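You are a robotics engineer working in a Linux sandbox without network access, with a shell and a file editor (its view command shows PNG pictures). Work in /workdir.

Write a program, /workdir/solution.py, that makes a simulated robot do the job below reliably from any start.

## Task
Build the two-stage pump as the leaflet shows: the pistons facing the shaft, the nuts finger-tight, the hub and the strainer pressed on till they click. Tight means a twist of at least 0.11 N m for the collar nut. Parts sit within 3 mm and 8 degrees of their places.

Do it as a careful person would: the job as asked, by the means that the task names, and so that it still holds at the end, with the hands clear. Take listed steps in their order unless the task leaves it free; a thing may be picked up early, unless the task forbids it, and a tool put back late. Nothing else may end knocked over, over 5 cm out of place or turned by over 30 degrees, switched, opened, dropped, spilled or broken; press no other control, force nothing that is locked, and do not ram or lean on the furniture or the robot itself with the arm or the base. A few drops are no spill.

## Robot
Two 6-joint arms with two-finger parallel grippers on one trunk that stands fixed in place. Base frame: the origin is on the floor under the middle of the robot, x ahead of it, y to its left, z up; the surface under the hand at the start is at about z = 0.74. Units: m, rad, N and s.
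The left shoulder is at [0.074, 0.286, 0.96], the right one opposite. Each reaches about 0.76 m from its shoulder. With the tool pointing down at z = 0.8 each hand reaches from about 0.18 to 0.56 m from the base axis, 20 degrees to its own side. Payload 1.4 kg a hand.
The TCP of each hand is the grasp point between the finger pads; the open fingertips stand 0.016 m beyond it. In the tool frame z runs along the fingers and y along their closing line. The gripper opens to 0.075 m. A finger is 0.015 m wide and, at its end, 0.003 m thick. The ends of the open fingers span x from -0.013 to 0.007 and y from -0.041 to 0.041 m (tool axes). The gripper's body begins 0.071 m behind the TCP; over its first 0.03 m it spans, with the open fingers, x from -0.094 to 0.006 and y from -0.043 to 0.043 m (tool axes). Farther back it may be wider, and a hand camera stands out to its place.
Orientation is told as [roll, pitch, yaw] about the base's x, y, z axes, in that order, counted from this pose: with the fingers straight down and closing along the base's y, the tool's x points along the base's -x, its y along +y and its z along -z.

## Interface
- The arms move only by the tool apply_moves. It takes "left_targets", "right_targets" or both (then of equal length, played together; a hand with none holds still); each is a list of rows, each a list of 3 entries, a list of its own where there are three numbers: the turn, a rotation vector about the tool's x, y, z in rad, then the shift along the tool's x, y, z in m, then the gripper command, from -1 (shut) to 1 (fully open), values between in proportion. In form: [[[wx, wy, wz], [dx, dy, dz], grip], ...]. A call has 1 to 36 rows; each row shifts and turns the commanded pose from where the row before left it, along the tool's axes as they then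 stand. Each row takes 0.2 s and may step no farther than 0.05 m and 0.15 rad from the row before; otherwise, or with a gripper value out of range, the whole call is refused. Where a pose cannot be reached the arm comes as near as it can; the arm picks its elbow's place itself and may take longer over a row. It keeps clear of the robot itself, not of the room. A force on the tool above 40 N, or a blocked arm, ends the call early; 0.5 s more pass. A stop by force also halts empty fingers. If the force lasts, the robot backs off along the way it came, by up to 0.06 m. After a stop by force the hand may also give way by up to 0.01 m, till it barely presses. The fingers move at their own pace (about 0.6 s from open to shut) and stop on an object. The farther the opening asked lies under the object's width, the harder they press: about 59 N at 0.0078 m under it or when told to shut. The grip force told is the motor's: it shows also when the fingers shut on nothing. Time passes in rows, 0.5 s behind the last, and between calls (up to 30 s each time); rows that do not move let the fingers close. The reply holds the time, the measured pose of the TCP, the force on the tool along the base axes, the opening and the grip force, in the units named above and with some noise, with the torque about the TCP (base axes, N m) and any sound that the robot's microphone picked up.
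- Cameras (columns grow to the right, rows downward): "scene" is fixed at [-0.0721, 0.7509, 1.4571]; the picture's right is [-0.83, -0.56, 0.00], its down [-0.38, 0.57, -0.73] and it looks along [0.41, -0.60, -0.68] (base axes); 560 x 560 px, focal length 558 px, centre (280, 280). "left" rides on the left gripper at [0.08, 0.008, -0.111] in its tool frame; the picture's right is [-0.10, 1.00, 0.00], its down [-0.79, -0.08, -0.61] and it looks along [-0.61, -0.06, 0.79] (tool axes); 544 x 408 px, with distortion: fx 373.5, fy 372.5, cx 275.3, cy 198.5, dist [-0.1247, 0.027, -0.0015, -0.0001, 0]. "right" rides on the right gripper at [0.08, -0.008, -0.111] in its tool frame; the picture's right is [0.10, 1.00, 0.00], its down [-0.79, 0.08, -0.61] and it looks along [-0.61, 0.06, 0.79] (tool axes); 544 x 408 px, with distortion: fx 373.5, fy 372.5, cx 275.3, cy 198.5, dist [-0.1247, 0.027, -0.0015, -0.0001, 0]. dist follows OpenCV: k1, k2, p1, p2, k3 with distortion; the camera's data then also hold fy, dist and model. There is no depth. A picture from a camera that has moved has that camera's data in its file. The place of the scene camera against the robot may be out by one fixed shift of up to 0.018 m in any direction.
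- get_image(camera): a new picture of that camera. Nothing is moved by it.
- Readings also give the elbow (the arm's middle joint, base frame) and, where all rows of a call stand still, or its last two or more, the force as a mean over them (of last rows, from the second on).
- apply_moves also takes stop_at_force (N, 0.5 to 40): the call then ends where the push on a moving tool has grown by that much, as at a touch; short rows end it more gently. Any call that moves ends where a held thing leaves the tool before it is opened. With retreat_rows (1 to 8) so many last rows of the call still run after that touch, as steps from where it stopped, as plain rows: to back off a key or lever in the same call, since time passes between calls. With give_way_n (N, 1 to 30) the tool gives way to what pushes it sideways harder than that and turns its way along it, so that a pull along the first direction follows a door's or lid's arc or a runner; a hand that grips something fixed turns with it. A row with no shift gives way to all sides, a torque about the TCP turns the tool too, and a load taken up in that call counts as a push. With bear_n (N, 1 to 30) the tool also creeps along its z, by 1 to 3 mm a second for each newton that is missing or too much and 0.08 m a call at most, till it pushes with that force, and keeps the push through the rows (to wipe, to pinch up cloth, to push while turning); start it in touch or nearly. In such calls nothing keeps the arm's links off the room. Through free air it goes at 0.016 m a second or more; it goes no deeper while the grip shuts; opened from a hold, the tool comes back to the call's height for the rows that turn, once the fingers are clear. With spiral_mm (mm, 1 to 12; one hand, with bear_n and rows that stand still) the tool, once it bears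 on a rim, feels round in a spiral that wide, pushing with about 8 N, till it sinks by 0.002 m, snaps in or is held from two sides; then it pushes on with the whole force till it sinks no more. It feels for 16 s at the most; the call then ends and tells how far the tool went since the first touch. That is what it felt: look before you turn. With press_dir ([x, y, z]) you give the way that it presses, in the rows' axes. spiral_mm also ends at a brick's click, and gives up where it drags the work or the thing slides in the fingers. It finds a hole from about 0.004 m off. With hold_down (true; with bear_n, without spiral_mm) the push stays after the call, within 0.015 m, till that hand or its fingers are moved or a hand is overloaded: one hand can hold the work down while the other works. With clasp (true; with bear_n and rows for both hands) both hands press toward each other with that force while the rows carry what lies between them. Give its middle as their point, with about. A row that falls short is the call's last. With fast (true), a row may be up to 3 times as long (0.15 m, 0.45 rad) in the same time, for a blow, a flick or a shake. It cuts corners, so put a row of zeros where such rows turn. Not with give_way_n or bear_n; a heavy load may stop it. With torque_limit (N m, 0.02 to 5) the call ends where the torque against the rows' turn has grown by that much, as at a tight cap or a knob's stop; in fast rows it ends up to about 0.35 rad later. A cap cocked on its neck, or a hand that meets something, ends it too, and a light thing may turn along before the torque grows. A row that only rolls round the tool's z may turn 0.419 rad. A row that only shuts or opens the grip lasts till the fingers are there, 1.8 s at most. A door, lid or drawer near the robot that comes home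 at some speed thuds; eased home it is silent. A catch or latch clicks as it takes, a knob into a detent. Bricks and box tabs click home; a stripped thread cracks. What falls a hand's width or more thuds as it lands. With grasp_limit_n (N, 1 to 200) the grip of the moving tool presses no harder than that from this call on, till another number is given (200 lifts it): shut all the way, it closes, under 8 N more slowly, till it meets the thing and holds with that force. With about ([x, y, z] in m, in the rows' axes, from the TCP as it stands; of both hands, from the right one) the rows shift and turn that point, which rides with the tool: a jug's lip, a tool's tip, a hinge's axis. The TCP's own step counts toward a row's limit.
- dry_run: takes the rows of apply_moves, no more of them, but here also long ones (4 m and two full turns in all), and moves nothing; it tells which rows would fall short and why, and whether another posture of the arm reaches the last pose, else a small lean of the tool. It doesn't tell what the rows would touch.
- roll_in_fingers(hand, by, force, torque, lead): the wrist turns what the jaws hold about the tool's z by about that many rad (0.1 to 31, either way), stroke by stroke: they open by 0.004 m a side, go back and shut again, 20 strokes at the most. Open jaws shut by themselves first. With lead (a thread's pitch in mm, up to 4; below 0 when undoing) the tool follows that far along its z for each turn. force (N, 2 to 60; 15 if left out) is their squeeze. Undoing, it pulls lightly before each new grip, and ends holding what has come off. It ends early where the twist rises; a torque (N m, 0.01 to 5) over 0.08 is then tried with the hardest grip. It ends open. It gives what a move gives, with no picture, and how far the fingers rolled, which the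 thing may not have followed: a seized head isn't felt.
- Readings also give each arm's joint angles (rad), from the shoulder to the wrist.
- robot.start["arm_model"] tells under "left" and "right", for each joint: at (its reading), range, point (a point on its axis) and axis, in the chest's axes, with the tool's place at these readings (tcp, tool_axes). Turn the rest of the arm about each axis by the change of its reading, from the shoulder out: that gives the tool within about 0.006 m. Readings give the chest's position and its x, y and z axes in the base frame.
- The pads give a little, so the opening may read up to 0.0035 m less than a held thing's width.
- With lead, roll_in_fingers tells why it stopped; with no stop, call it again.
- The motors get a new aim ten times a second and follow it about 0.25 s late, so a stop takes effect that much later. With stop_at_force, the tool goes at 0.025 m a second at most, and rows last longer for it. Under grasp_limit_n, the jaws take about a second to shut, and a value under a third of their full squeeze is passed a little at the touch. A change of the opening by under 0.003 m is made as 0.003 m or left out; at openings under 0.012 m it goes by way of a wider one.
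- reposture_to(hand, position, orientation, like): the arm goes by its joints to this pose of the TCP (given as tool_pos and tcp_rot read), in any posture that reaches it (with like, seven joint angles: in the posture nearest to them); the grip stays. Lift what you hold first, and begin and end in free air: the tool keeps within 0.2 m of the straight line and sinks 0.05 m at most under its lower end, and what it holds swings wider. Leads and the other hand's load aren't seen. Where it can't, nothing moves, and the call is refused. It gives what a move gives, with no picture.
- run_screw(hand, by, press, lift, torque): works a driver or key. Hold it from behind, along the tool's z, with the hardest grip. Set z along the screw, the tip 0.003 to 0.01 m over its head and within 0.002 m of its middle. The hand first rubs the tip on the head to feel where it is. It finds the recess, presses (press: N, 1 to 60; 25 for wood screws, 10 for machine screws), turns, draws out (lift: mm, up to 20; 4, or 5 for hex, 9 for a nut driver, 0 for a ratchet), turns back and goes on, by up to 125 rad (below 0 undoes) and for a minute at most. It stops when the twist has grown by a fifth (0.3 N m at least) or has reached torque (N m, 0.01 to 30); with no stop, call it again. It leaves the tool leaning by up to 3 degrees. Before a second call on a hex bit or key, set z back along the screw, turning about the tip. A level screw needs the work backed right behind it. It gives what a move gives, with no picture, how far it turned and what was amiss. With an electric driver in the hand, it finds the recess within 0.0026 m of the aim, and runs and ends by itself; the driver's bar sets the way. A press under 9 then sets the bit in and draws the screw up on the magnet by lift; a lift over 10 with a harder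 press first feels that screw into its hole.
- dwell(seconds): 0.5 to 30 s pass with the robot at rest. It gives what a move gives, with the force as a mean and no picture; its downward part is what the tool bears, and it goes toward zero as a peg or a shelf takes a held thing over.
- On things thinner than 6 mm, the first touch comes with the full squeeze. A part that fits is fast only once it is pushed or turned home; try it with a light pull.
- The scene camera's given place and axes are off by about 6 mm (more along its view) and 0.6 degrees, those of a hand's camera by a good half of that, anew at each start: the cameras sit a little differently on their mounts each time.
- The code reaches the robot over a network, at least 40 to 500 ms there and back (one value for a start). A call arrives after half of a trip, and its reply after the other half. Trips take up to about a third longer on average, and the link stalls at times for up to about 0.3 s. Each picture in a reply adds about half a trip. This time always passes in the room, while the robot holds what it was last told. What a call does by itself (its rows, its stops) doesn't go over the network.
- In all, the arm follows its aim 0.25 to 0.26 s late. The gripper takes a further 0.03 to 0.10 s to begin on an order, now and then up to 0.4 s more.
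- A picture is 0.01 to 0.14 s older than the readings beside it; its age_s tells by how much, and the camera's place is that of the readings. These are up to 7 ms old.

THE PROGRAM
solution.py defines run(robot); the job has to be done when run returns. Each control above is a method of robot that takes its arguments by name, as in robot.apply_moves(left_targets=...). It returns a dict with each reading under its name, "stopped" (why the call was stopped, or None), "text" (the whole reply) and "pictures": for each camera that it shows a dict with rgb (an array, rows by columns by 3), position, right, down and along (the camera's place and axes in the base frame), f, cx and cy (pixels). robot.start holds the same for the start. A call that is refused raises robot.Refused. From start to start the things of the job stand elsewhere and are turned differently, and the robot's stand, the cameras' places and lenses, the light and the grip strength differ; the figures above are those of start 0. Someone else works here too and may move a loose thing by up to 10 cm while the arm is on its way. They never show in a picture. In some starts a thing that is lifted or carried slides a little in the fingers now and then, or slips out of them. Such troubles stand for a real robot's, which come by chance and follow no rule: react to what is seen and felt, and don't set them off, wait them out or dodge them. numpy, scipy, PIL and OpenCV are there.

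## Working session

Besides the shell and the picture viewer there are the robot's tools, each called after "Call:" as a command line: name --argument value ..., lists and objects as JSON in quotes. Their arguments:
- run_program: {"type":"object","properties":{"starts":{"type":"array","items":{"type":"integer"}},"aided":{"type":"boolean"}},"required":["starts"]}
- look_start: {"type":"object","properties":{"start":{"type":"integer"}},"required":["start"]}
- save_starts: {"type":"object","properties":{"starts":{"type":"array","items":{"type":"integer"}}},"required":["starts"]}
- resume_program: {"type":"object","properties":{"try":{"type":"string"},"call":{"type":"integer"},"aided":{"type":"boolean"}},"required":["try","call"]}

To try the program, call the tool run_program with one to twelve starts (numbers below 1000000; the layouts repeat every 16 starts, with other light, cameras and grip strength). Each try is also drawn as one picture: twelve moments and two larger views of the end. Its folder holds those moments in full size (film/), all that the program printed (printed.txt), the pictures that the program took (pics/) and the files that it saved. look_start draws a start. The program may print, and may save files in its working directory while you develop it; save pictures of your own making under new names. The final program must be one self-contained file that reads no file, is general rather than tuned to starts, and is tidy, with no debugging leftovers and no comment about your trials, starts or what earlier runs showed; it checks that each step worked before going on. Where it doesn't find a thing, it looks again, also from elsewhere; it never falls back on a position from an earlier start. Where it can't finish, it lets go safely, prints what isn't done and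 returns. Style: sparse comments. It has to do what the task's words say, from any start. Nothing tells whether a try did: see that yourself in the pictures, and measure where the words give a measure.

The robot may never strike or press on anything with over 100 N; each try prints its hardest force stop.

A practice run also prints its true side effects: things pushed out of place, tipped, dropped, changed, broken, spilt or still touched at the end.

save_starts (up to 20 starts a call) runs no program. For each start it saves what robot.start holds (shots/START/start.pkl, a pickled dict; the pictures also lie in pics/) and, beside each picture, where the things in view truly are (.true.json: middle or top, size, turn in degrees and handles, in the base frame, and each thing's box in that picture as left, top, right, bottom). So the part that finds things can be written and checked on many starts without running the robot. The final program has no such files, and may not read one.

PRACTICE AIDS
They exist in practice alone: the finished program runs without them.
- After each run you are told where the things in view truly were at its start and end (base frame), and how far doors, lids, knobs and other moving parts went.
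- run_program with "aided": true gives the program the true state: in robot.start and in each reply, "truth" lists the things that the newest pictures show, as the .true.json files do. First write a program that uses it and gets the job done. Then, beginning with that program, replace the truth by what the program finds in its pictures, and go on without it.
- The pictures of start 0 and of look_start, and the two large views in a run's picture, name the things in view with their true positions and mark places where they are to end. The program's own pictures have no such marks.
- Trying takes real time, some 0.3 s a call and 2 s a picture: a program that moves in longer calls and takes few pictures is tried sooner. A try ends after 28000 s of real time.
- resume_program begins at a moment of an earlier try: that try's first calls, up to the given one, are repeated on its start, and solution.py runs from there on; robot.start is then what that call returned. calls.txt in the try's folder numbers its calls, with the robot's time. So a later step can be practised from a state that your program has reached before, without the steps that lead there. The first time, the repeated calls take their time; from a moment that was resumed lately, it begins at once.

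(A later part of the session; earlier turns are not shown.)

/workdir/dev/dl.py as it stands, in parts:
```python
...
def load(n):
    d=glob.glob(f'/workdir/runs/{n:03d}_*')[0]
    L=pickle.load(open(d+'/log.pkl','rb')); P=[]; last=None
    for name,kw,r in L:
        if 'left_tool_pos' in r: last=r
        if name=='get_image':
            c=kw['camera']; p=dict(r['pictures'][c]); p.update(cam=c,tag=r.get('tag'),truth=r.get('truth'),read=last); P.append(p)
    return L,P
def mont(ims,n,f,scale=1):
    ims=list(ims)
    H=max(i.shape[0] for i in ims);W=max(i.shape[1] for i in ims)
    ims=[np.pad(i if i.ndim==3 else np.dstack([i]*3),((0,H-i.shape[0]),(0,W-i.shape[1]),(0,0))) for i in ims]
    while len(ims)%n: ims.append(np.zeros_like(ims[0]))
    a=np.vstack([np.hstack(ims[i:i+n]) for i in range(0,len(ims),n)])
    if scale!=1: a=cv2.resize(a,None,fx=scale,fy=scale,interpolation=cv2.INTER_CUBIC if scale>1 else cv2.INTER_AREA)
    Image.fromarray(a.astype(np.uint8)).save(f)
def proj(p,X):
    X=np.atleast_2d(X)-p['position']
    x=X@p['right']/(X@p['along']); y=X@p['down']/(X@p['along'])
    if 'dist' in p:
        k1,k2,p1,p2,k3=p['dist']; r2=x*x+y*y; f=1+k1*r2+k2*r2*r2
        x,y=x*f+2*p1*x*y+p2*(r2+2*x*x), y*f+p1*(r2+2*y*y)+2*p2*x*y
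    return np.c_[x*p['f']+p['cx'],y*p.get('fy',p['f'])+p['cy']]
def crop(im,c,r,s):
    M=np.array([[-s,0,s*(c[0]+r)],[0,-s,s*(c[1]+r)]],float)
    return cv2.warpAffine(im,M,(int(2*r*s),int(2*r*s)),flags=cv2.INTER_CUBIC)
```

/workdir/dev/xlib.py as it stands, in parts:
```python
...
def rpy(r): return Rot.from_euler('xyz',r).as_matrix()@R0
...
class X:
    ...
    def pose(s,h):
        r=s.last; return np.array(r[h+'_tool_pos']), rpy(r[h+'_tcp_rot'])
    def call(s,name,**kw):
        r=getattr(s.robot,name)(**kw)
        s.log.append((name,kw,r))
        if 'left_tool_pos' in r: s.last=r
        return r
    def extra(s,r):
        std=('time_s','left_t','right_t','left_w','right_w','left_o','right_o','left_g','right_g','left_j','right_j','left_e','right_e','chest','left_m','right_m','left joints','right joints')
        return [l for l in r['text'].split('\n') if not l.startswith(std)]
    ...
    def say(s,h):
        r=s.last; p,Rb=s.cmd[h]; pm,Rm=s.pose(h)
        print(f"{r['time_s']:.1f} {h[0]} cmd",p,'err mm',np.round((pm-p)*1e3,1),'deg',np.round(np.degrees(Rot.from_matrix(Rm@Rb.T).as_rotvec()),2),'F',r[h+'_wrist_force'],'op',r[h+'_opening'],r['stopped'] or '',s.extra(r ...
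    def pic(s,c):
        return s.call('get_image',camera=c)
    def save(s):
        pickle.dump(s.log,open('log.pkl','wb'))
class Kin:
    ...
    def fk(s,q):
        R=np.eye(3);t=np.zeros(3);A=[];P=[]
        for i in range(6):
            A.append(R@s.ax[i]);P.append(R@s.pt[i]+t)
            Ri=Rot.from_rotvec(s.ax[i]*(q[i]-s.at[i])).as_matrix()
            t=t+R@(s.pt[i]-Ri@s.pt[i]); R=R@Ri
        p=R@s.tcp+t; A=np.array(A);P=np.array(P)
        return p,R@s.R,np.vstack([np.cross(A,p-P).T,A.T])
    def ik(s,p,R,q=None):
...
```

View /workdir/tmp/a.png

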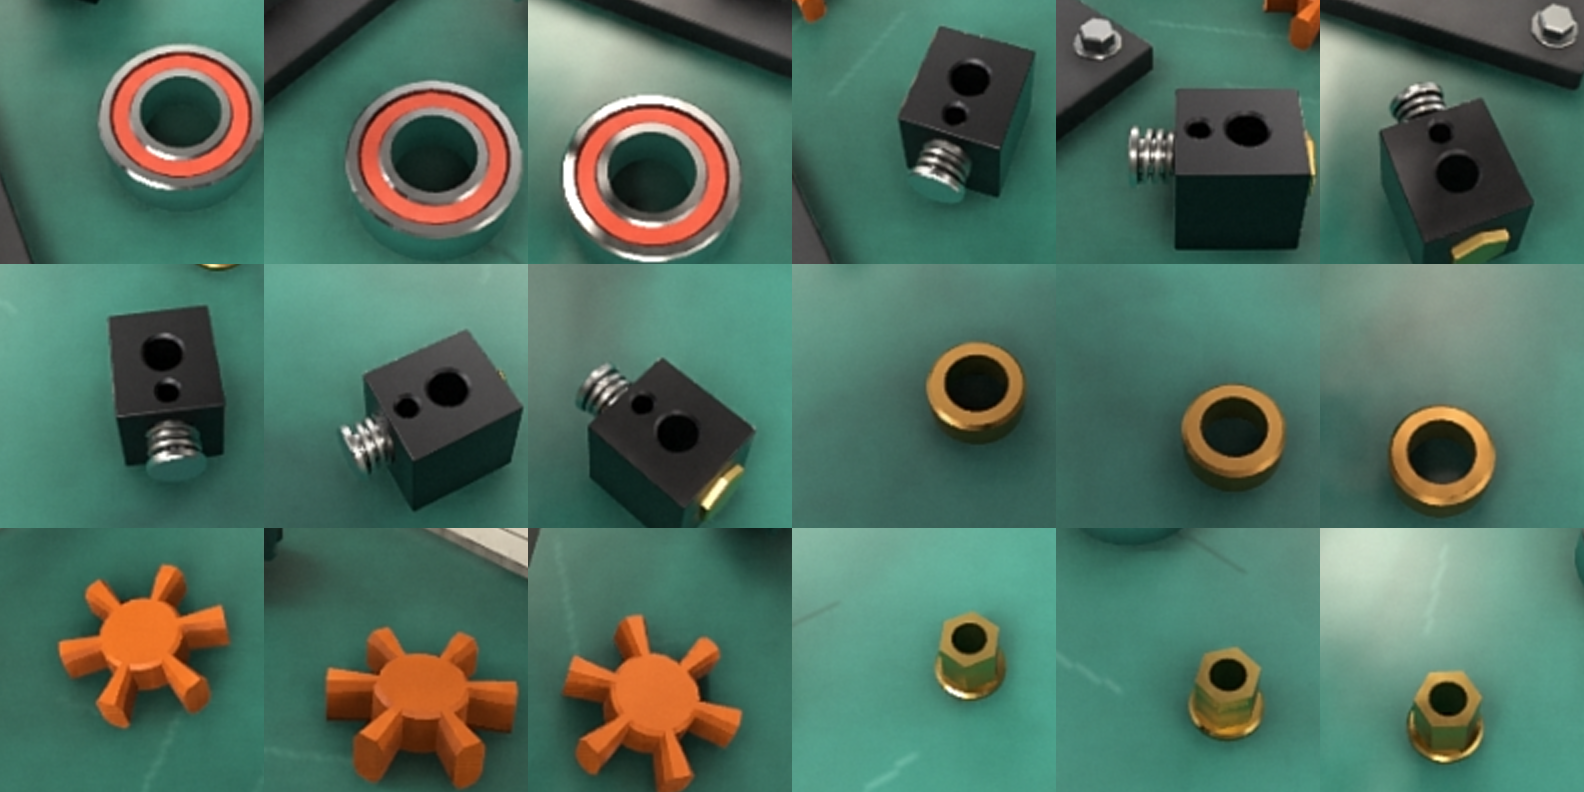

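View /workdir/tmp/b.png

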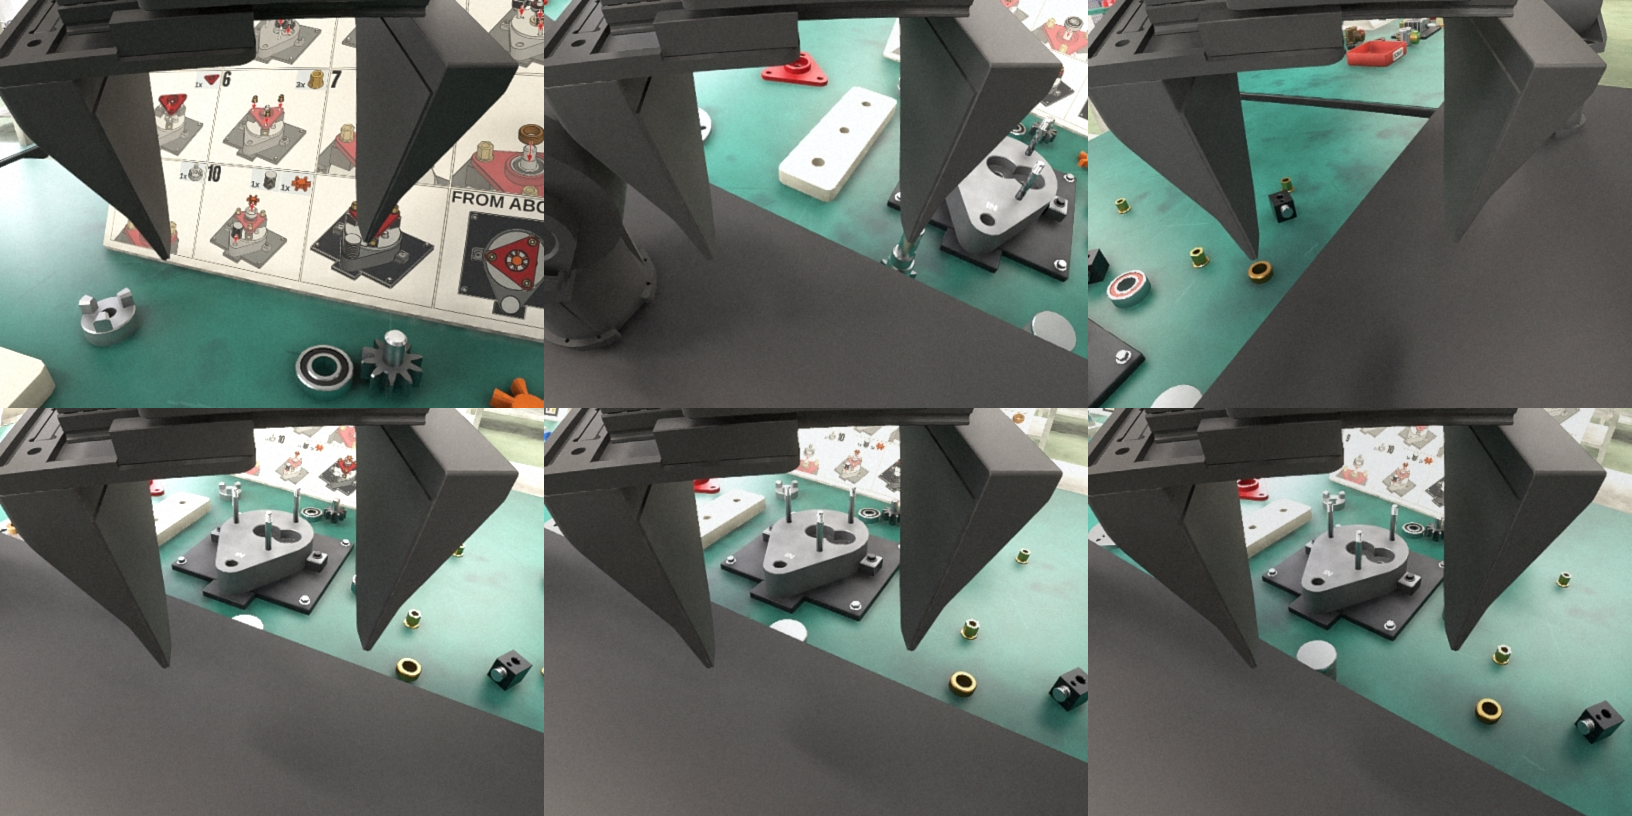

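```bash
cd /workdir
cd dev; python3 - <<'E'
s=open('xlib.py').read()
s+='''
def travel(x,K,h,p,R,still=1,say=False):
    q0=np.array(x.last[h+'_joint angles'])[[0,1,3,4,5,6]]
    pm,Rm=x.pose(h)
    if np.linalg.norm(pm-x.cmd[h][0])>0.008 or Rot.from_matrix(Rm.T@x.cmd[h][1]).magnitude()>0.04:
        print('resync',h,pm-x.cmd[h][0]); x.cmd[h]=(pm,Rm)
    p0,Ra=x.cmd[h]; p=np.array(p,float)
    q1=K[h].solve(p,R)
    if q1 is None: return False
    n=int(max(1,np.ceil(np.linalg.norm(p-p0)/0.03),np.ceil(np.abs(q1-q0).max()/0.09)))
    rows=[];pp,Rp=p0,Ra
    for i in range(1,n+1):
        t=i/n
        Ri=R if i==n else K[h].fk(q0+(q1-q0)*t)[1]; pi=p0+(p-p0)*t
        rows.append([Rot.from_matrix(Rp.T@Ri).as_rotvec().tolist(),(Rp.T@(pi-pp)).tolist(),x.g[h]]); pp,Rp=pi,Ri
    rows+=[[[0,0,0],[0,0,0],x.g[h]]]*still
    if len(rows)<=36:
        d=x.call('dry_run',**{h+'_targets':rows})
        if 'short' in d['text']: print('dry',p,d['text'][:200]); return False
    for k in range(0,len(rows),36): r=x.call('apply_moves',**{h+'_targets':rows[k:k+36]})
    x.cmd[h]=(p,R)
    if say or x.extra(r) or r['stopped']: x.say(h)
    return True
def _solve(s,p,R):
    for d in (0,1.4,-1.4):
        q=s.at.copy(); az=np.arctan2(p[1]-s.pt[0,1],p[0]-s.pt[0,0]); q[0]=az*s.ax[0,2]; q[5]=d
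        q=s.ik(p,R,q)
        if q is not None: return q
Kin.solve=_solve
'''
open('xlib.py','w').write(s)
E
cat > e3.py <<'E'
def run(robot):
    x=X(robot); K={h:Kin(robot.start,h) for h in ('left','right')}
    T=robot.start['truth']; rng=np.random.default_rng(1)
    park={'left':[0.28,0.5,0.95],'right':[0.28,-0.5,0.95]}
    pump=np.array([0.41,0.09,0.78])
    def shot(h,p,R,tag):
        if not travel(x,K,h,p,R): return False
        r=x.pic(h); r['tag']=tag; return True
    for h,sy in (('left',0.3),('right',-0.3)):
        o='left' if h=='right' else 'right'
        travel(x,K,o,park[o],rpy([0,0,0]))
        az=np.arctan2(pump[1]-sy,pump[0]-0.06)
        for dy in np.linspace(-1.8,1.8,9):
          for z in (0.97,0.88):
            for k in range(20):
                R=Rot.from_rotvec(np.r_[rng.normal(0,0.15,2),0]).as_matrix()@rpy([0,0,az+dy])
                d=R@np.array([-0.37,rng.normal(0,0.08),0.93]); c=R@np.array([0.08,0,-0.111])
                t=(pump[2]-z-c[2])/d[2]; p=pump-d*t-c
                if p[0]<0.5 and K[h].solve(p,R) is not None and shot(h,p,R,'pump'): break
        for t in T:
            c=np.array(t['centre'])
            if c[1]<0.0 or h=='right': continue
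            az=np.arctan2(c[1]-sy,c[0]-0.06)
            near=max([u['foot_top_z'][1] for u in T if np.linalg.norm(np.array(u['centre'])[:2]-c[:2])<0.07]+[0.83 if np.linalg.norm(c[:2]-pump[:2])<0.12 else 0])
            z=max(near+0.03,0.80)
            travel(x,K,h,[*x.cmd[h][0][:2],0.88],x.cmd[h][1])
            first=True
            for dy in (-1.4,0,1.4):
                yaw=az+dy
                for tilt in (0,0.2,0.4):
                    R=Rot.from_rotvec(tilt*np.array([np.sin(az),-np.cos(az),0])).as_matrix()@rpy([0,0,yaw])
                    if K[h].solve(np.array([c[0],c[1],0.88]),R) is None or K[h].solve(np.array([c[0],c[1],z]),R) is None: continue
                    if first:
                        if not travel(x,K,h,[c[0],c[1],0.88],R): continue
                        first=False
                    shot(h,[c[0],c[1],z],R,t['name']); break
        travel(x,K,h,[*x.cmd[h][0][:2],0.9],x.cmd[h][1])
    x.save()
E
cat xlib.py e3.py > ../solution.py
```

```text
(no output)
```

Call:
run_program --starts '[14]' --aided true

```text
start 14: the program crashed; ended at 4 s after 4 calls; force stops 0; side effects: none; picture: runs/006_start14/film.png
truly, at the start (base frame, m): drive shaft middle [0.227, 0.158, 0.79], turned 148.0 degrees; idler gear middle [0.548, 0.054, 0.761], turned 108.0 degrees; port plate middle [0.286, 0.496, 0.749], turned 122.0 degrees; eccentric bearing middle [0.397, -0.045, 0.747], turned 6.0 degrees; piston element middle [0.461, -0.041, 0.753], turned -49.0 degrees; piston element middle [0.32, -0.213, 0.753], turned -37.0 degrees; piston element middle [0.549, -0.282, 0.753], turned -162.0 degrees; bearing carrier middle [0.502, 0.439, 0.749], turned -40.0 degrees; shaft bearing middle [0.545, 0.093, 0.745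], turned 174.0 degrees; bronze spacer middle [0.284, -0.121, 0.745], turned -106.0 degrees; drive spider middle [0.538, -0.023, 0.745], turned -85.0 degrees; collar nut middle [0.352, -0.262, 0.748], turned -139.0 degrees; collar nut middle [0.359, -0.11, 0.748], turned -127.0 degrees; collar nut middle [0.55, -0.142, 0.748], turned 19.0 degrees; coupling hub middle [0.55, 0.253, 0.752], turned -149.0 degrees; suction strainer middle [0.218, 0.028, 0.766], turned -68.0 degrees
truly, at the end (base frame, m): drive shaft middle [0.227, 0.158, 0.79], turned 148.0 degrees; idler gear middle [0.548, 0.054, 0.761], turned 108.0 degrees; port plate middle [0.286, 0.496, 0.749], turned 122.0 degrees; eccentric bearing middle [0.397, -0.045, 0.747], turned 6.0 degrees; piston element middle [0.461, -0.041, 0.753], turned -49.0 degrees; piston element middle [0.32, -0.213, 0.753], turned -37.0 degrees; piston element middle [0.549, -0.282, 0.753], turned -162.0 degrees; bearing carrier middle [0.502, 0.439, 0.749], turned -40.0 degrees; shaft bearing middle [0.545, 0.093, 0.745], turned 174.0 degrees; bronze spacer middle [0.284, -0.121, 0.745], turned -106.0 degrees; drive spider middle [0.538, -0.023, 0.745], turned -85.0 degrees; collar nut middle [0.352, -0.262, 0.748], turned -139.0 degrees; collar nut middle [0.359, -0.11, 0.748], turned -127.0 degrees; collar nut middle [0.55, -0.142, 0.748], turned 19.0 degrees; coupling hub middle [0.55, 0.253, 0.752], turned -149.0 degrees; suction strainer middle [0.218, 0.028, 0.766], turned -68.0 degrees
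Traceback (most recent call last):
  File "solution.py", line 115, in run
    if p[0]<0.5 and K[h].solve(p,R) is not None and shot(h,p,R,'pump'): break
                                                    ~~~~^^^^^^^^^^^^^^
  File "solution.py", line 103, in shot
    if not travel(x,K,h,p,R): return False
           ~~~~~~^^^^^^^^^^^
  File "solution.py", line 87, in travel
    for k in range(0,len(rows),36): r=x.call('apply_moves',**{h+'_targets':rows[k:k+36]})
                                      ~~~~~~^^^^^^^^^^^^^^^^^^^^^^^^^^^^^^^^^^^^^^^^^^^^^
  File "solution.py", line 14, in call
    r=getattr(s.robot,name)(**kw)
Refused: row 1 steps farther than a row can; nothing moved
```

```bash
cd /workdir/dev; python3 - <<'E'
from dl import *
L,P=load(6)
print([(i,p['cam'][0],p['tag']) for i,p in enumerate(P)])
ims=[]
for i,p in enumerate(P):
    if p['tag'] in('pump','port plate','bearing carrier'): continue
    t=[t for t in p['truth'] if t['name']==p['tag']][0]
    c=proj(p,np.array(t['centre']))[0]
    ims.append(crop(p['rgb'],c,100 if 'drive' in p['tag'] else 78,1.7*(0.78 if 'drive' in p['tag'] else 1)))
mont(ims,6,'../tmp/a.png')
mont([p['rgb'][::-1,::-1] for p in P if p['tag'] in('port plate','bearing carrier')],3,'../tmp/b.png')
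E
```

```text
Traceback (most recent call last):
  File "<stdin>", line 2, in <module>
  File "/workdir/dev/dl.py", line 6, in load
    L=pickle.load(open(d+'/log.pkl','rb')); P=[]; last=None
                  ~~~~^^^^^^^^^^^^^^^^^^^
FileNotFoundError: [Errno 2] No such file or directory: '/workdir/runs/006_start14/log.pkl'
```

View /workdir/tmp/a.png

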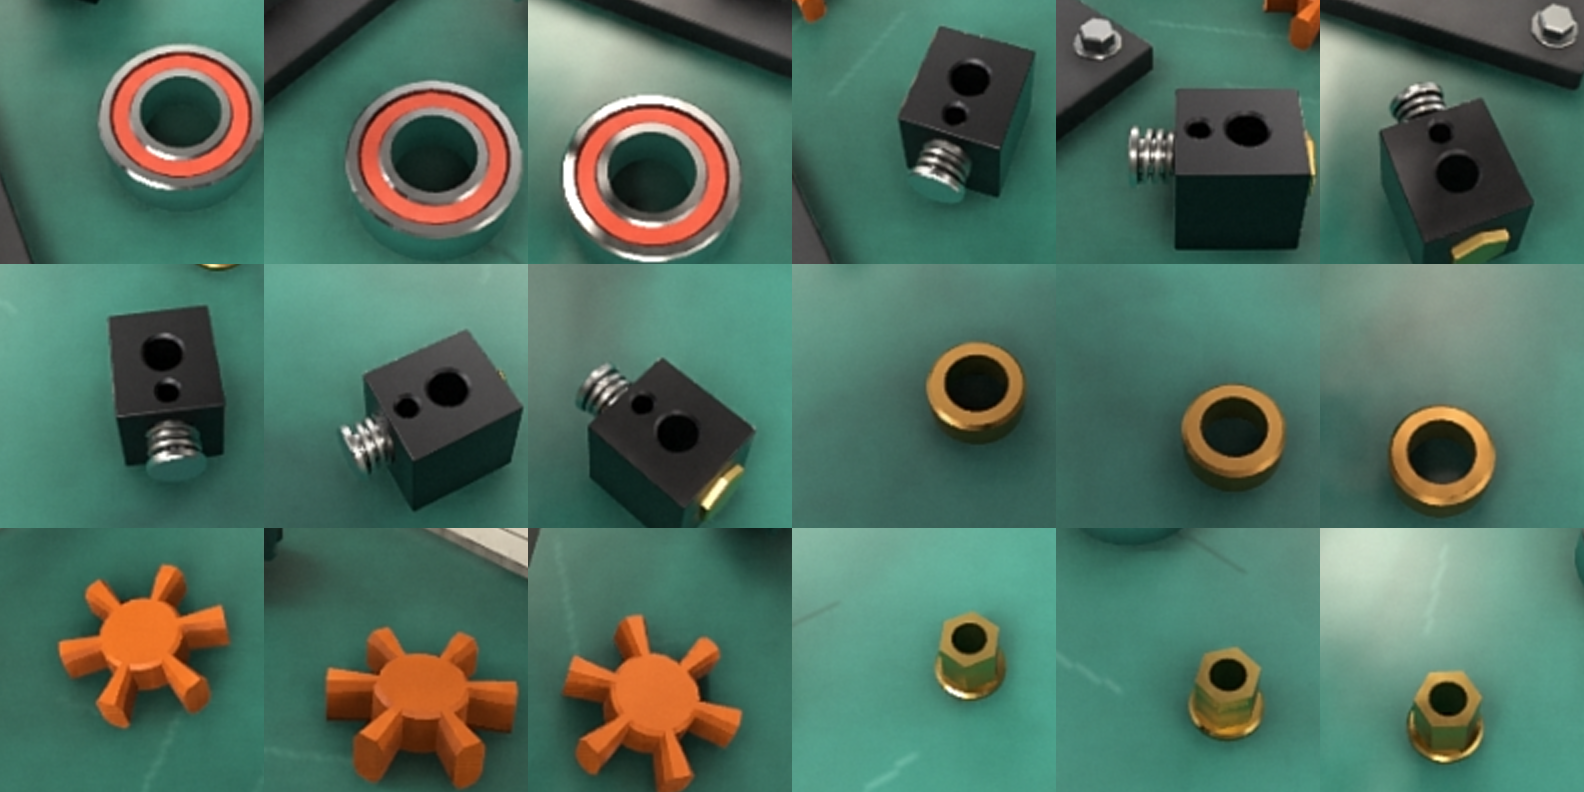

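View /workdir/tmp/b.png

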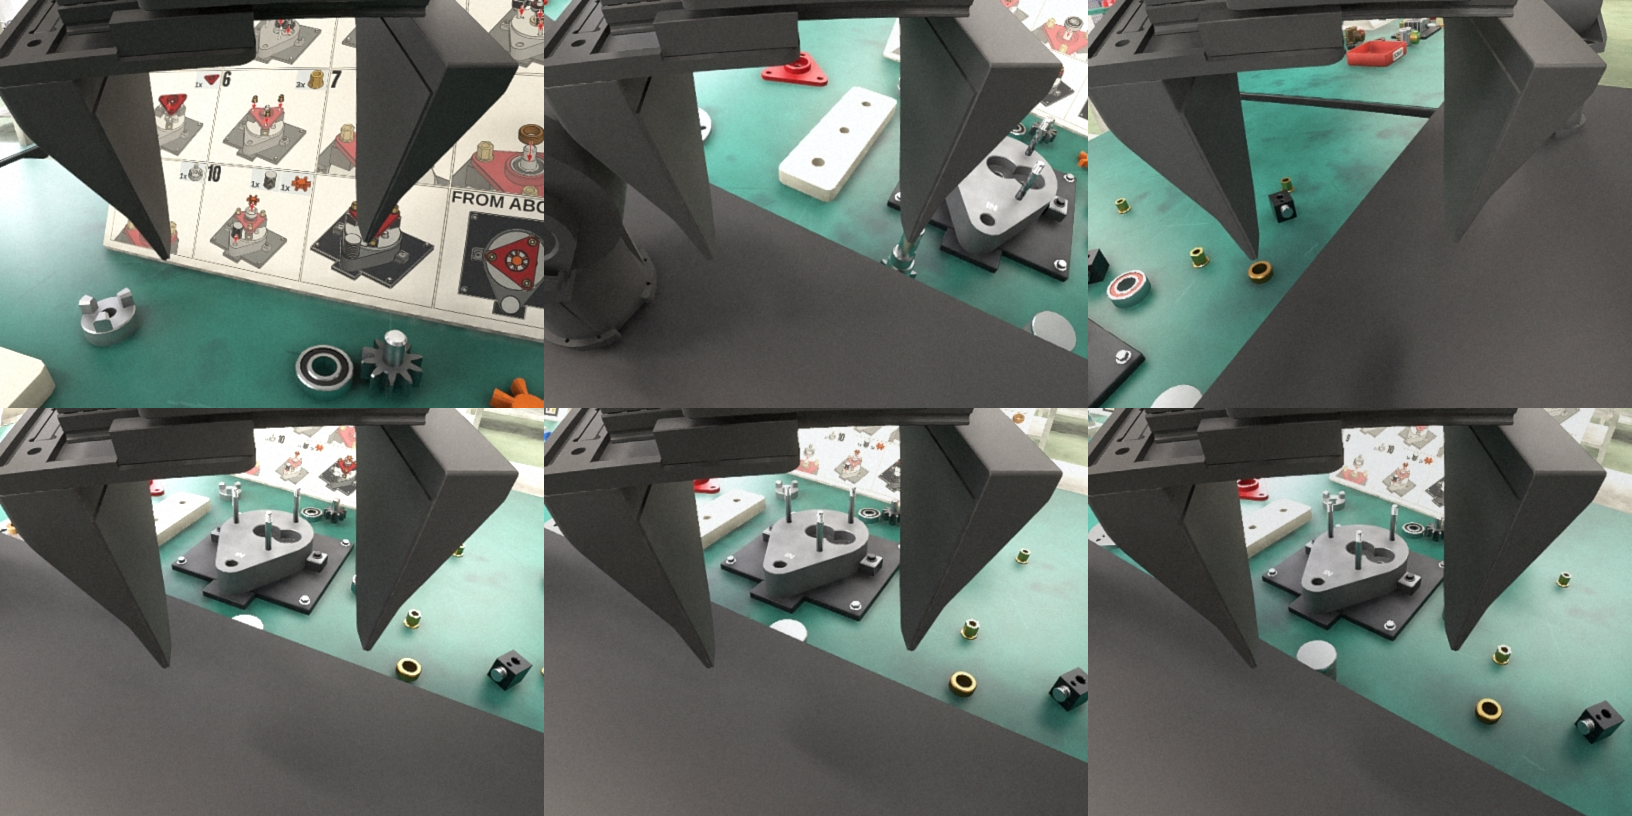

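```bash
cd /workdir/dev; sed -i 's|np.ceil(np.abs(q1-q0).max()/0.09)|np.ceil((abs(q1-q0)[[0,4,5]].sum()+abs((q1-q0)[1:4].sum()))/0.13)|' xlib.py; cat xlib.py e3.py > ../solution.py
```

```text
(no output)
```

Call:
run_program --starts '[14]' --aided true

```text
start 14: the program ran to its end; ended at 253 s after 199 calls; force stops 0; side effects: none; picture: runs/007_start14/film.png
truly, at the start (base frame, m): drive shaft middle [0.227, 0.158, 0.79], turned 148.0 degrees; idler gear middle [0.548, 0.054, 0.761], turned 108.0 degrees; port plate middle [0.286, 0.496, 0.749], turned 122.0 degrees; eccentric bearing middle [0.397, -0.045, 0.747], turned 6.0 degrees; piston element middle [0.461, -0.041, 0.753], turned -49.0 degrees; piston element middle [0.32, -0.213, 0.753], turned -37.0 degrees; piston element middle [0.549, -0.282, 0.753], turned -162.0 degrees; bearing carrier middle [0.502, 0.439, 0.749], turned -40.0 degrees; shaft bearing middle [0.545, 0.093, 0.745], turned 174.0 degrees; bronze spacer middle [0.284, -0.121, 0.745], turned -106.0 degrees; drive spider middle [0.538, -0.023, 0.745], turned -85.0 degrees; collar nut middle [0.352, -0.262, 0.748], turned -139.0 degrees; collar nut middle [0.359, -0.11, 0.748], turned -127.0 degrees; collar nut middle [0.55, -0.142, 0.748], turned 19.0 degrees; coupling hub middle [0.55, 0.253, 0.752], turned -149.0 degrees; suction strainer middle [0.218, 0.028, 0.766], turned -68.0 degrees
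truly, at the end (base frame, m): drive shaft middle [0.227, 0.158, 0.79], turned 148.0 degrees; idler gear middle [0.548, 0.054, 0.761], turned 108.0 degrees; port plate middle [0.286, 0.496, 0.749], turned 122.0 degrees; eccentric bearing middle [0.397, -0.045, 0.747], turned 6.0 degrees; piston element middle [0.461, -0.041, 0.753], turned -49.0 degrees; piston element middle [0.32, -0.213, 0.753], turned -37.0 degrees; piston element middle [0.549, -0.282, 0.753], turned -162.0 degrees; bearing carrier middle [0.502, 0.439, 0.749], turned -40.0 degrees; shaft bearing middle [0.545, 0.093, 0.745], turned 174.0 degrees; bronze spacer middle [0.284, -0.121, 0.745], turned -106.0 degrees; collar nut middle [0.359, -0.11, 0.748], turned -127.0 degrees; collar nut middle [0.55, -0.142, 0.748], turned 19.0 degrees; coupling hub middle [0.55, 0.253, 0.752], turned -149.0 degrees; suction strainer middle [0.218, 0.028, 0.766], turned -68.0 degrees; gear board middle [0.39, 0.29, 0.75], turned -90.0 degrees; leaflet middle [0.715, 0.115, 0.873], turned -96.0 degrees
dry [0.218 0.028 0.822] left hand would fall short: row 2 (row 2: the arm would meet the robot's body; short by 0.022 m and 0.0 rad; no clear posture reaches the last pose from here; it does with the tool turned by [0.017, 0
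```

```bash
cd /workdir/dev; rm ../tmp/a.png ../tmp/b.png; python3 - <<'E'
from dl import *
L,P=load(7)
print([(i,p['cam'][0],p['tag']) for i,p in enumerate(P)])
ims=[]
for i,p in enumerate(P):
    if p['tag'] in('pump','port plate','bearing carrier'): continue
    t=[t for t in p['truth'] if t['name']==p['tag']][0]
    c=proj(p,np.array(t['centre']))[0]
    ims.append(crop(p['rgb'],c,100 if 'drive' in p['tag'] else 78,1.7*(0.78 if 'drive' in p['tag'] else 1)))
mont(ims,6,'../tmp/a.png')
mont([p['rgb'][::-1,::-1] for p in P if p['tag'] in('port plate','bearing carrier')],3,'../tmp/b.png')
E
```

```text
[(0, 'l', 'pump'), (1, 'l', 'pump'), (2, 'l', 'pump'), (3, 'l', 'pump'), (4, 'l', 'pump'), (5, 'l', 'pump'), (6, 'l', 'pump'), (7, 'l', 'pump'), (8, 'l', 'pump'), (9, 'l', 'pump'), (10, 'l', 'pump'), (11, 'l', 'pump'), (12, 'l', 'pump'), (13, 'l', 'pump'), (14, 'l', 'pump'), (15, 'l', 'pump'), (16, 'l', 'pump'), (17, 'l', 'pump'), (18, 'l', 'drive shaft'), (19, 'l', 'drive shaft'), (20, 'l', 'drive shaft'), (21, 'l', 'idler gear'), (22, 'l', 'idler gear'), (23, 'l', 'idler gear'), (24, 'l', 'port plate'), (25, 'l', 'port plate'), (26, 'l', 'port plate'), (27, 'l', 'bearing carrier'), (28, 'l', 'bearing carrier'), (29, 'l', 'bearing carrier'), (30, 'l', 'shaft bearing'), (31, 'l', 'shaft bearing'), (32, 'l', 'shaft bearing'), (33, 'l', 'coupling hub'), (34, 'l', 'coupling hub'), (35, 'l', 'coupling hub'), (36, 'l', 'suction strainer'), (37, 'l', 'suction strainer'), (38, 'r', 'pump'), (39, 'r', 'pump'), (40, 'r', 'pump'), (41, 'r', 'pump'), (42, 'r', 'pump'), (43, 'r', 'pump'), (44, 'r', 'pump'), (45, 'r', 'pump'), (46, 'r', 'pump'), (47, 'r', 'pump'), (48, 'r', 'pump'), (49, 'r', 'pump'), (50, 'r', 'pump'), (51, 'r', 'pump'), (52, 'r', 'pump'), (53, 'r', 'pump')]
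```

View /workdir/tmp/a.png

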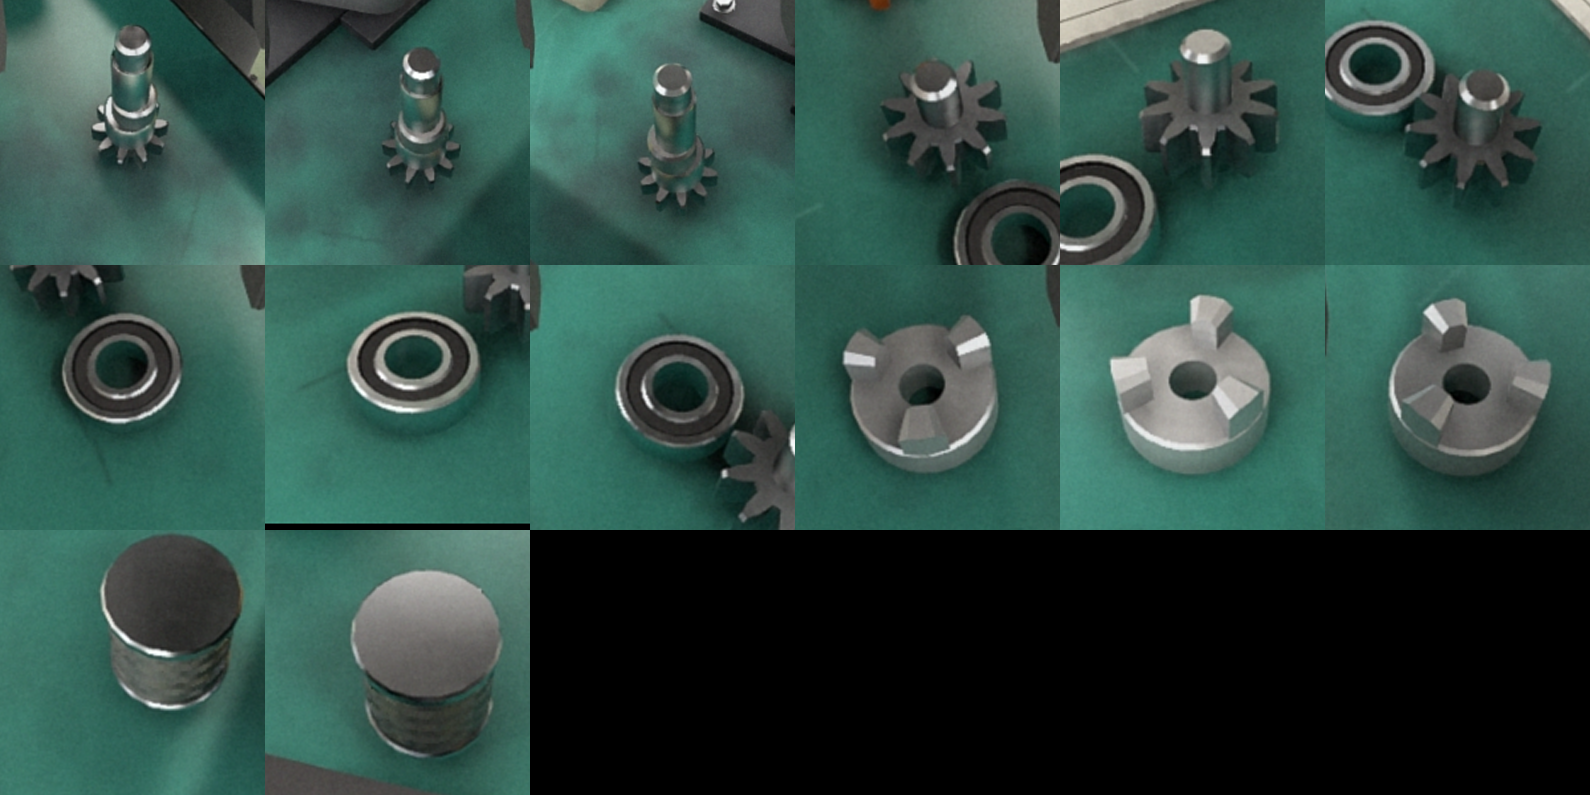

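View /workdir/tmp/b.png

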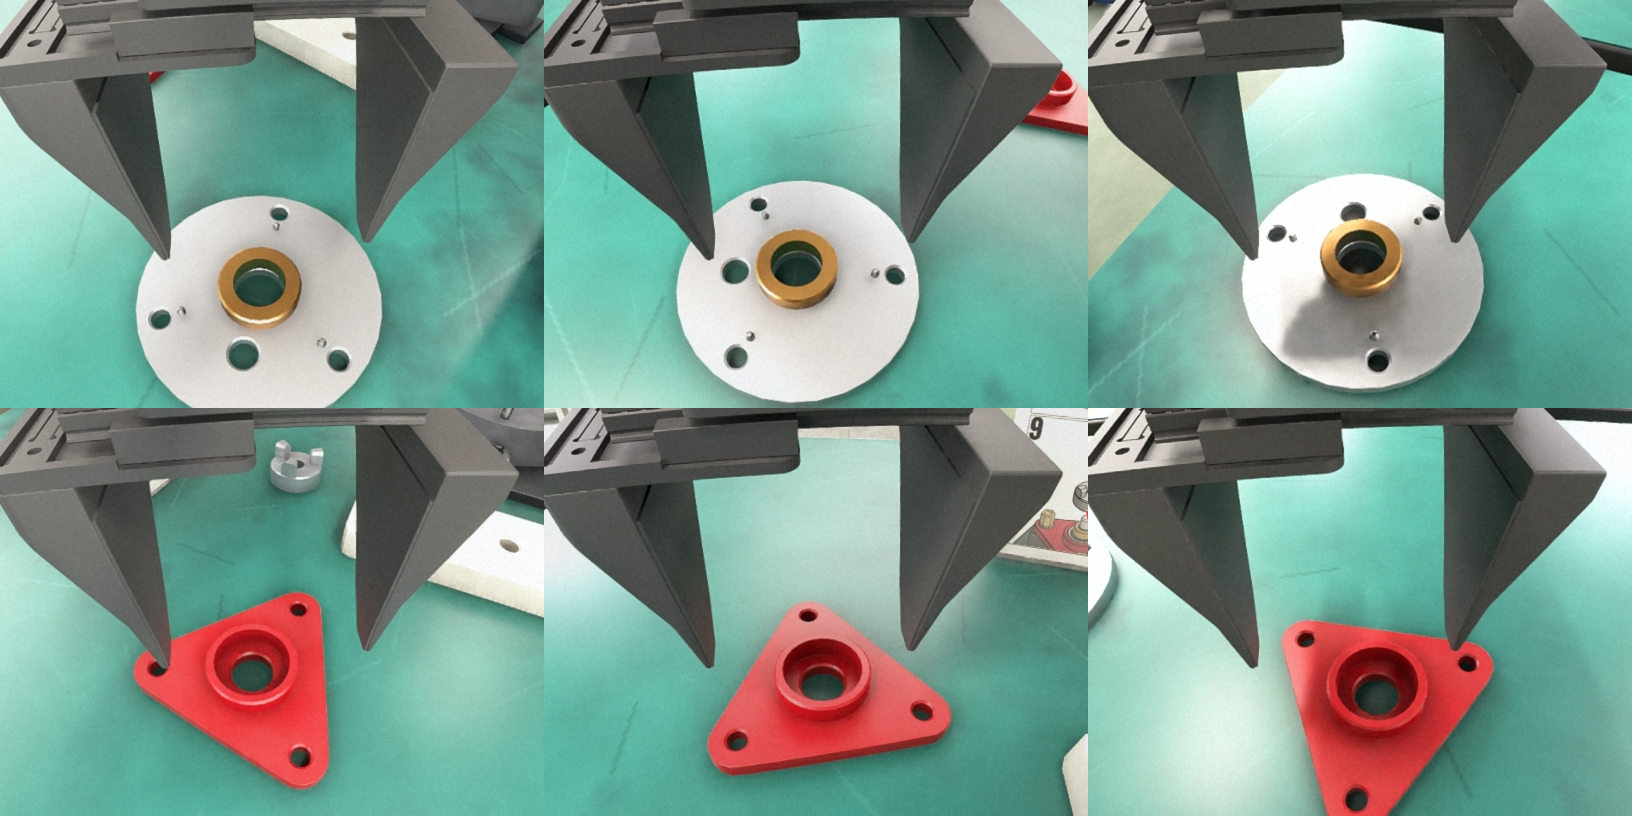

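```bash
cd /workdir/dev; python3 - <<'E'
from dl import *
L,P=load(7)
mont([P[i]['rgb'][::-1,::-1] for i in (1,7,13,17)],2,'../tmp/a.png',1.5)
E
```

```text
(no output)
```

View /workdir/tmp/a.png

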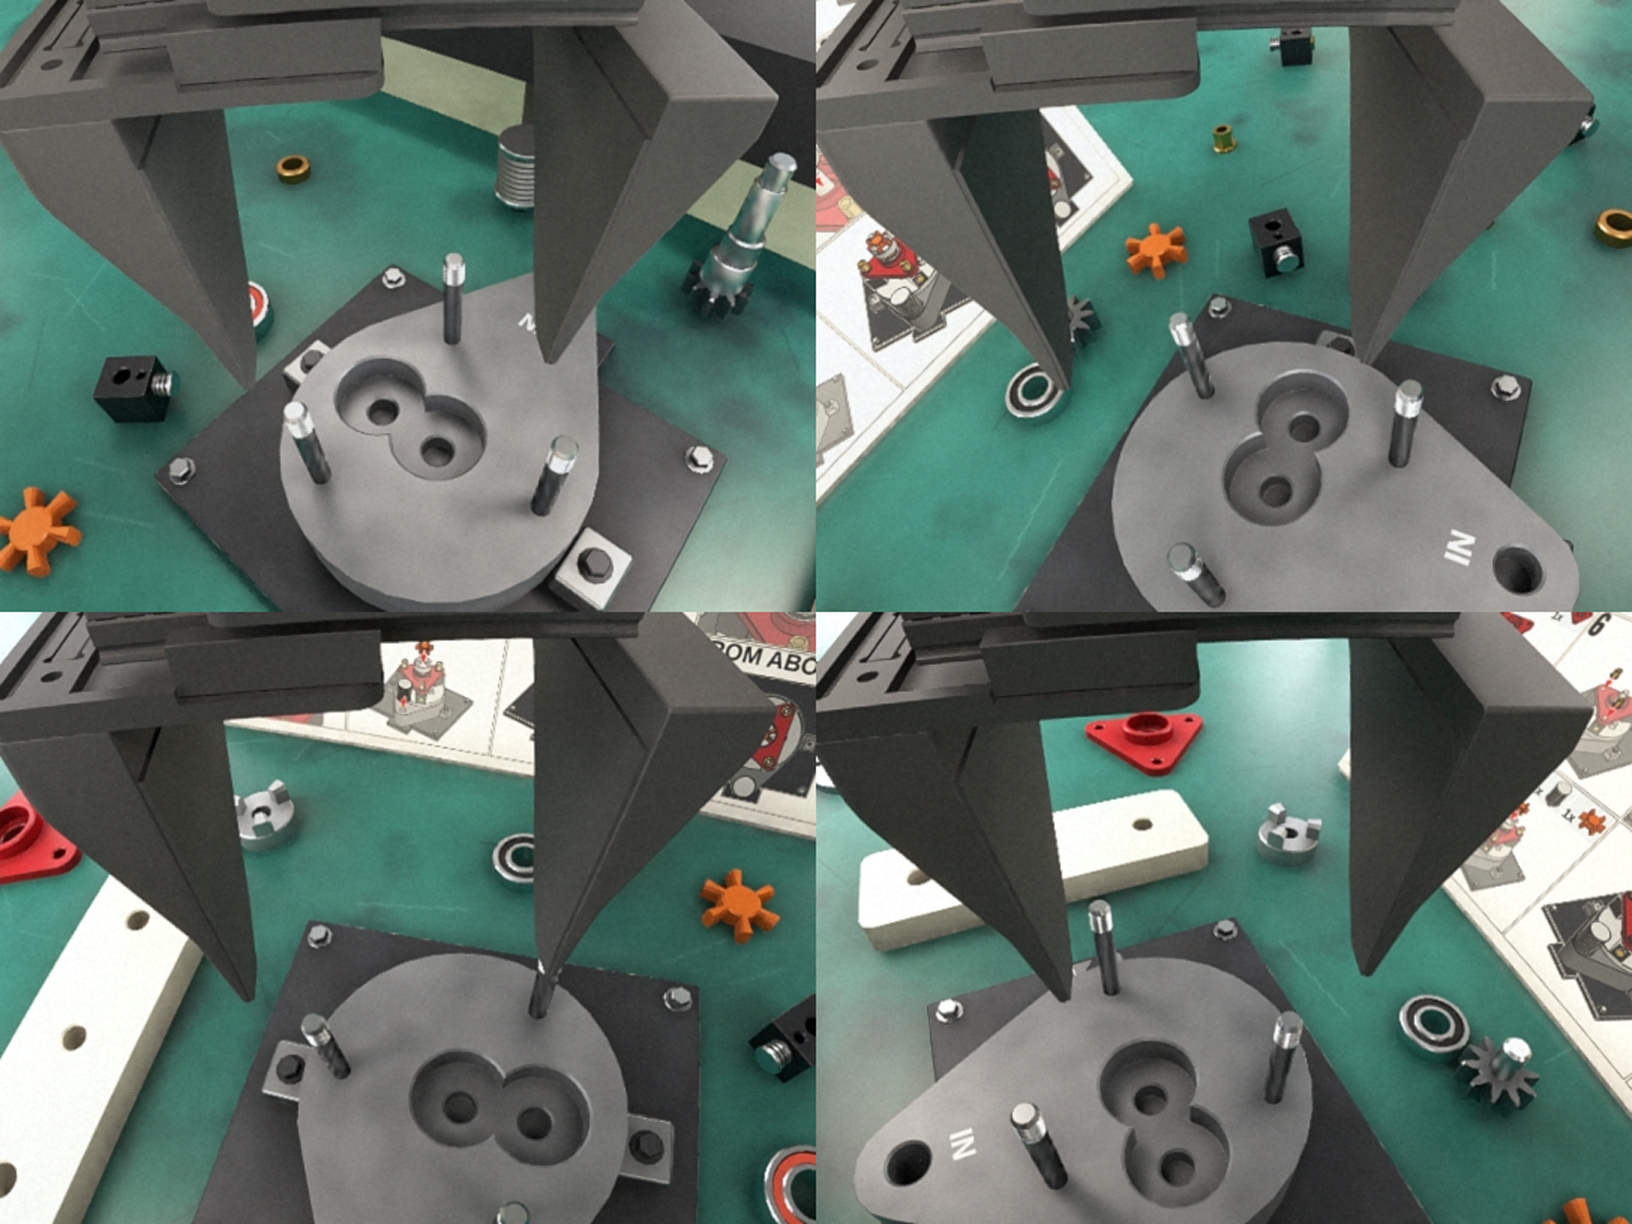

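```bash
cd /workdir/dev; cat > ba0.py <<'E'
from dl import *
from scipy.optimize import least_squares
from scipy.spatial.transform import Rotation as Rot
L,P=load(7)
obs={1:((0,0),dict(A=(393,277),B=(180,468),C=(699,457),t1=(453,259),t2=(294,408),t3=(562,446),b1=(452,339),b2=(321,477),b3=(541,508),hi=(383,411),hs=(436,452),spacer=(293,164),spider=(34,526))),
7:((816,0),dict(B=(1219,305),A=(1506,385),t2=(1179,320),t1=(1410,389),t3=(1183,556),b2=(1206,393),b1=(1399,461),b3=(1214,598),hi=(1304,428),hs=(1275,490),inl=(1517,570),spider=(1156,247),nut=(1223,131))),
13:((0,612),dict(C=(319,935),B=(678,996),t3=(315,1023),t1=(513,1213),b3=(340,1071),b2=(538,1011),hs=(459,1107),hi=(535,1123),spider=(739,900))),
17:((816,612),dict(C=(1225,927),D=(948,1009),t3=(1100,906),t2=(1289,1020),t1=(1026,1114),b3=(1110,989),b2=(1275,1096),b1=(1056,1180),hs=(1150,1100),hi=(1177,1167),inl=(909,1162),sb=(1434,1022),idl=(1517,1047),hub=(1290,831),car=(1147,722)))}
fix=dict(spacer=(.284,-.121,.75),spider=(.538,-.023,.751),nut=(.55,-.142,.756),sb=(.545,.093,.751),idl=(.548,.054,.781),hub=(.55,.253,.754),car=(.502,.439,.759))
names=sorted({k for o in obs.values() for k in o[1] if k not in fix})
def cam(p,d):
    q=dict(p); R=Rot.from_rotvec(d[3:]).as_matrix(); q['position']=p['position']+d[:3]
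    for k in ('right','down','along'): q[k]=R@p[k]
    return q
def res(v):
    pts=dict(zip(names,v[24:].reshape(-1,3))); pts.update({k:np.array(x) for k,x in fix.items()}); r=[]
    for j,(i,(off,o)) in enumerate(obs.items()):
        c=cam(P[i],v[6*j:6*j+6])
        for k,u in o.items():
            u=(np.array(u)-off+0.5)/1.5-0.5; u=np.array([543,407])-u
            r+=list((proj(c,pts[k])[0]-u)*(0.3 if k=='car' else 1))
        r+=list(v[6*j:6*j+3]/0.02)
    r.append((pts['D'][2]-pts['A'][2])/0.0003)
    return np.array(r)
s=least_squares(res,np.r_[np.zeros(24),np.tile([.41,.09,.77],len(names))])
print(np.std(s.fun)); v=s.x
for j,i in enumerate(obs): print(i,v[6*j:6*j+3]*1e3,np.degrees(v[6*j+3:6*j+6]))
pts=dict(zip(names,v[24:].reshape(-1,3))); o=(pts['t1']+pts['t2']+pts['t3'])/3; o[2]=.74
d=pts['B']-pts['A']; a=np.arctan2(d[1],d[0]); print(o,np.degrees(a))
for k,x in pts.items(): print(k,np.round(Rot.from_rotvec([0,0,-a]).apply(x-o)*1e3,1))
E
python3 ba0.py
```

```text
8.126680900695172
1 [ 47.9407   0.4282 -72.3438] [-6.4705  5.389  -7.3265]
7 [  1.2702  11.745  -48.1826] [-3.5238 -4.1311 -0.5343]
13 [-13.6007 -17.9602 -44.6859] [ 1.8622 -7.121   3.1636]
17 [ -0.193  -35.2219 -55.6172] [ 5.8518 -8.813   8.105 ]
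[0.4145 0.0875 0.74  ] -0.9159172984050648
A [-72.8 -82.2  -8.3]
B [ 71.6 -82.2   0.8]
C [21.8 72.5 48.4]
D [-79.2  52.6  -8.3]
b1 [-40.4 -30.3  -7.5]
b2 [ 45.2 -23.4   8.4]
b3 [ 1.9 47.6 -9.8]
hi [  3.5 -33.4  -9.8]
hs [  3.2  -2.9 -14.7]
inl [-92.1  -9.5 -24.9]
t1 [-45.4 -30.1  37. ]
t2 [ 44.9 -20.9  50.8]
t3 [ 0.5 51.  32.6]
```

```bash
cd /workdir/dev; sed -i 's/B=(180,468),C=(699,457)/B=(180,468),D=(699,457)/' ba0.py; python3 ba0.py
```

```text
0.4140881371384283
1 [-1.2486  2.215  -1.3829] [ 2.2952 -0.4386  0.3276]
7 [-1.9296 -1.5707  0.6608] [ 2.7089 -0.3509  0.153 ]
13 [-1.1502 -1.9909 -3.3503] [ 2.3174 -0.167  -0.0464]
17 [-1.5269 -0.1689 -7.6648] [ 1.8775  0.0975 -0.2075]
[0.397  0.0988 0.74  ] 0.6697404193246668
A [-73.6 -89.8  10.7]
B [ 75.7 -89.8  13.9]
C [77.2 90.4 11.2]
D [-72.7  89.7  10.7]
b1 [-40.9 -23.4  41.6]
b2 [ 42.4 -24.1  42.3]
b3 [ 0.9 48.1 42.4]
hi [  0.7 -30.1  28.1]
hs [ 1.2 -0.1 27.2]
inl [-87.7   0.9  42. ]
t1 [-40.8 -23.3  92.8]
t2 [ 40.4 -23.8  94.1]
t3 [ 0.4 47.1 92.4]
```

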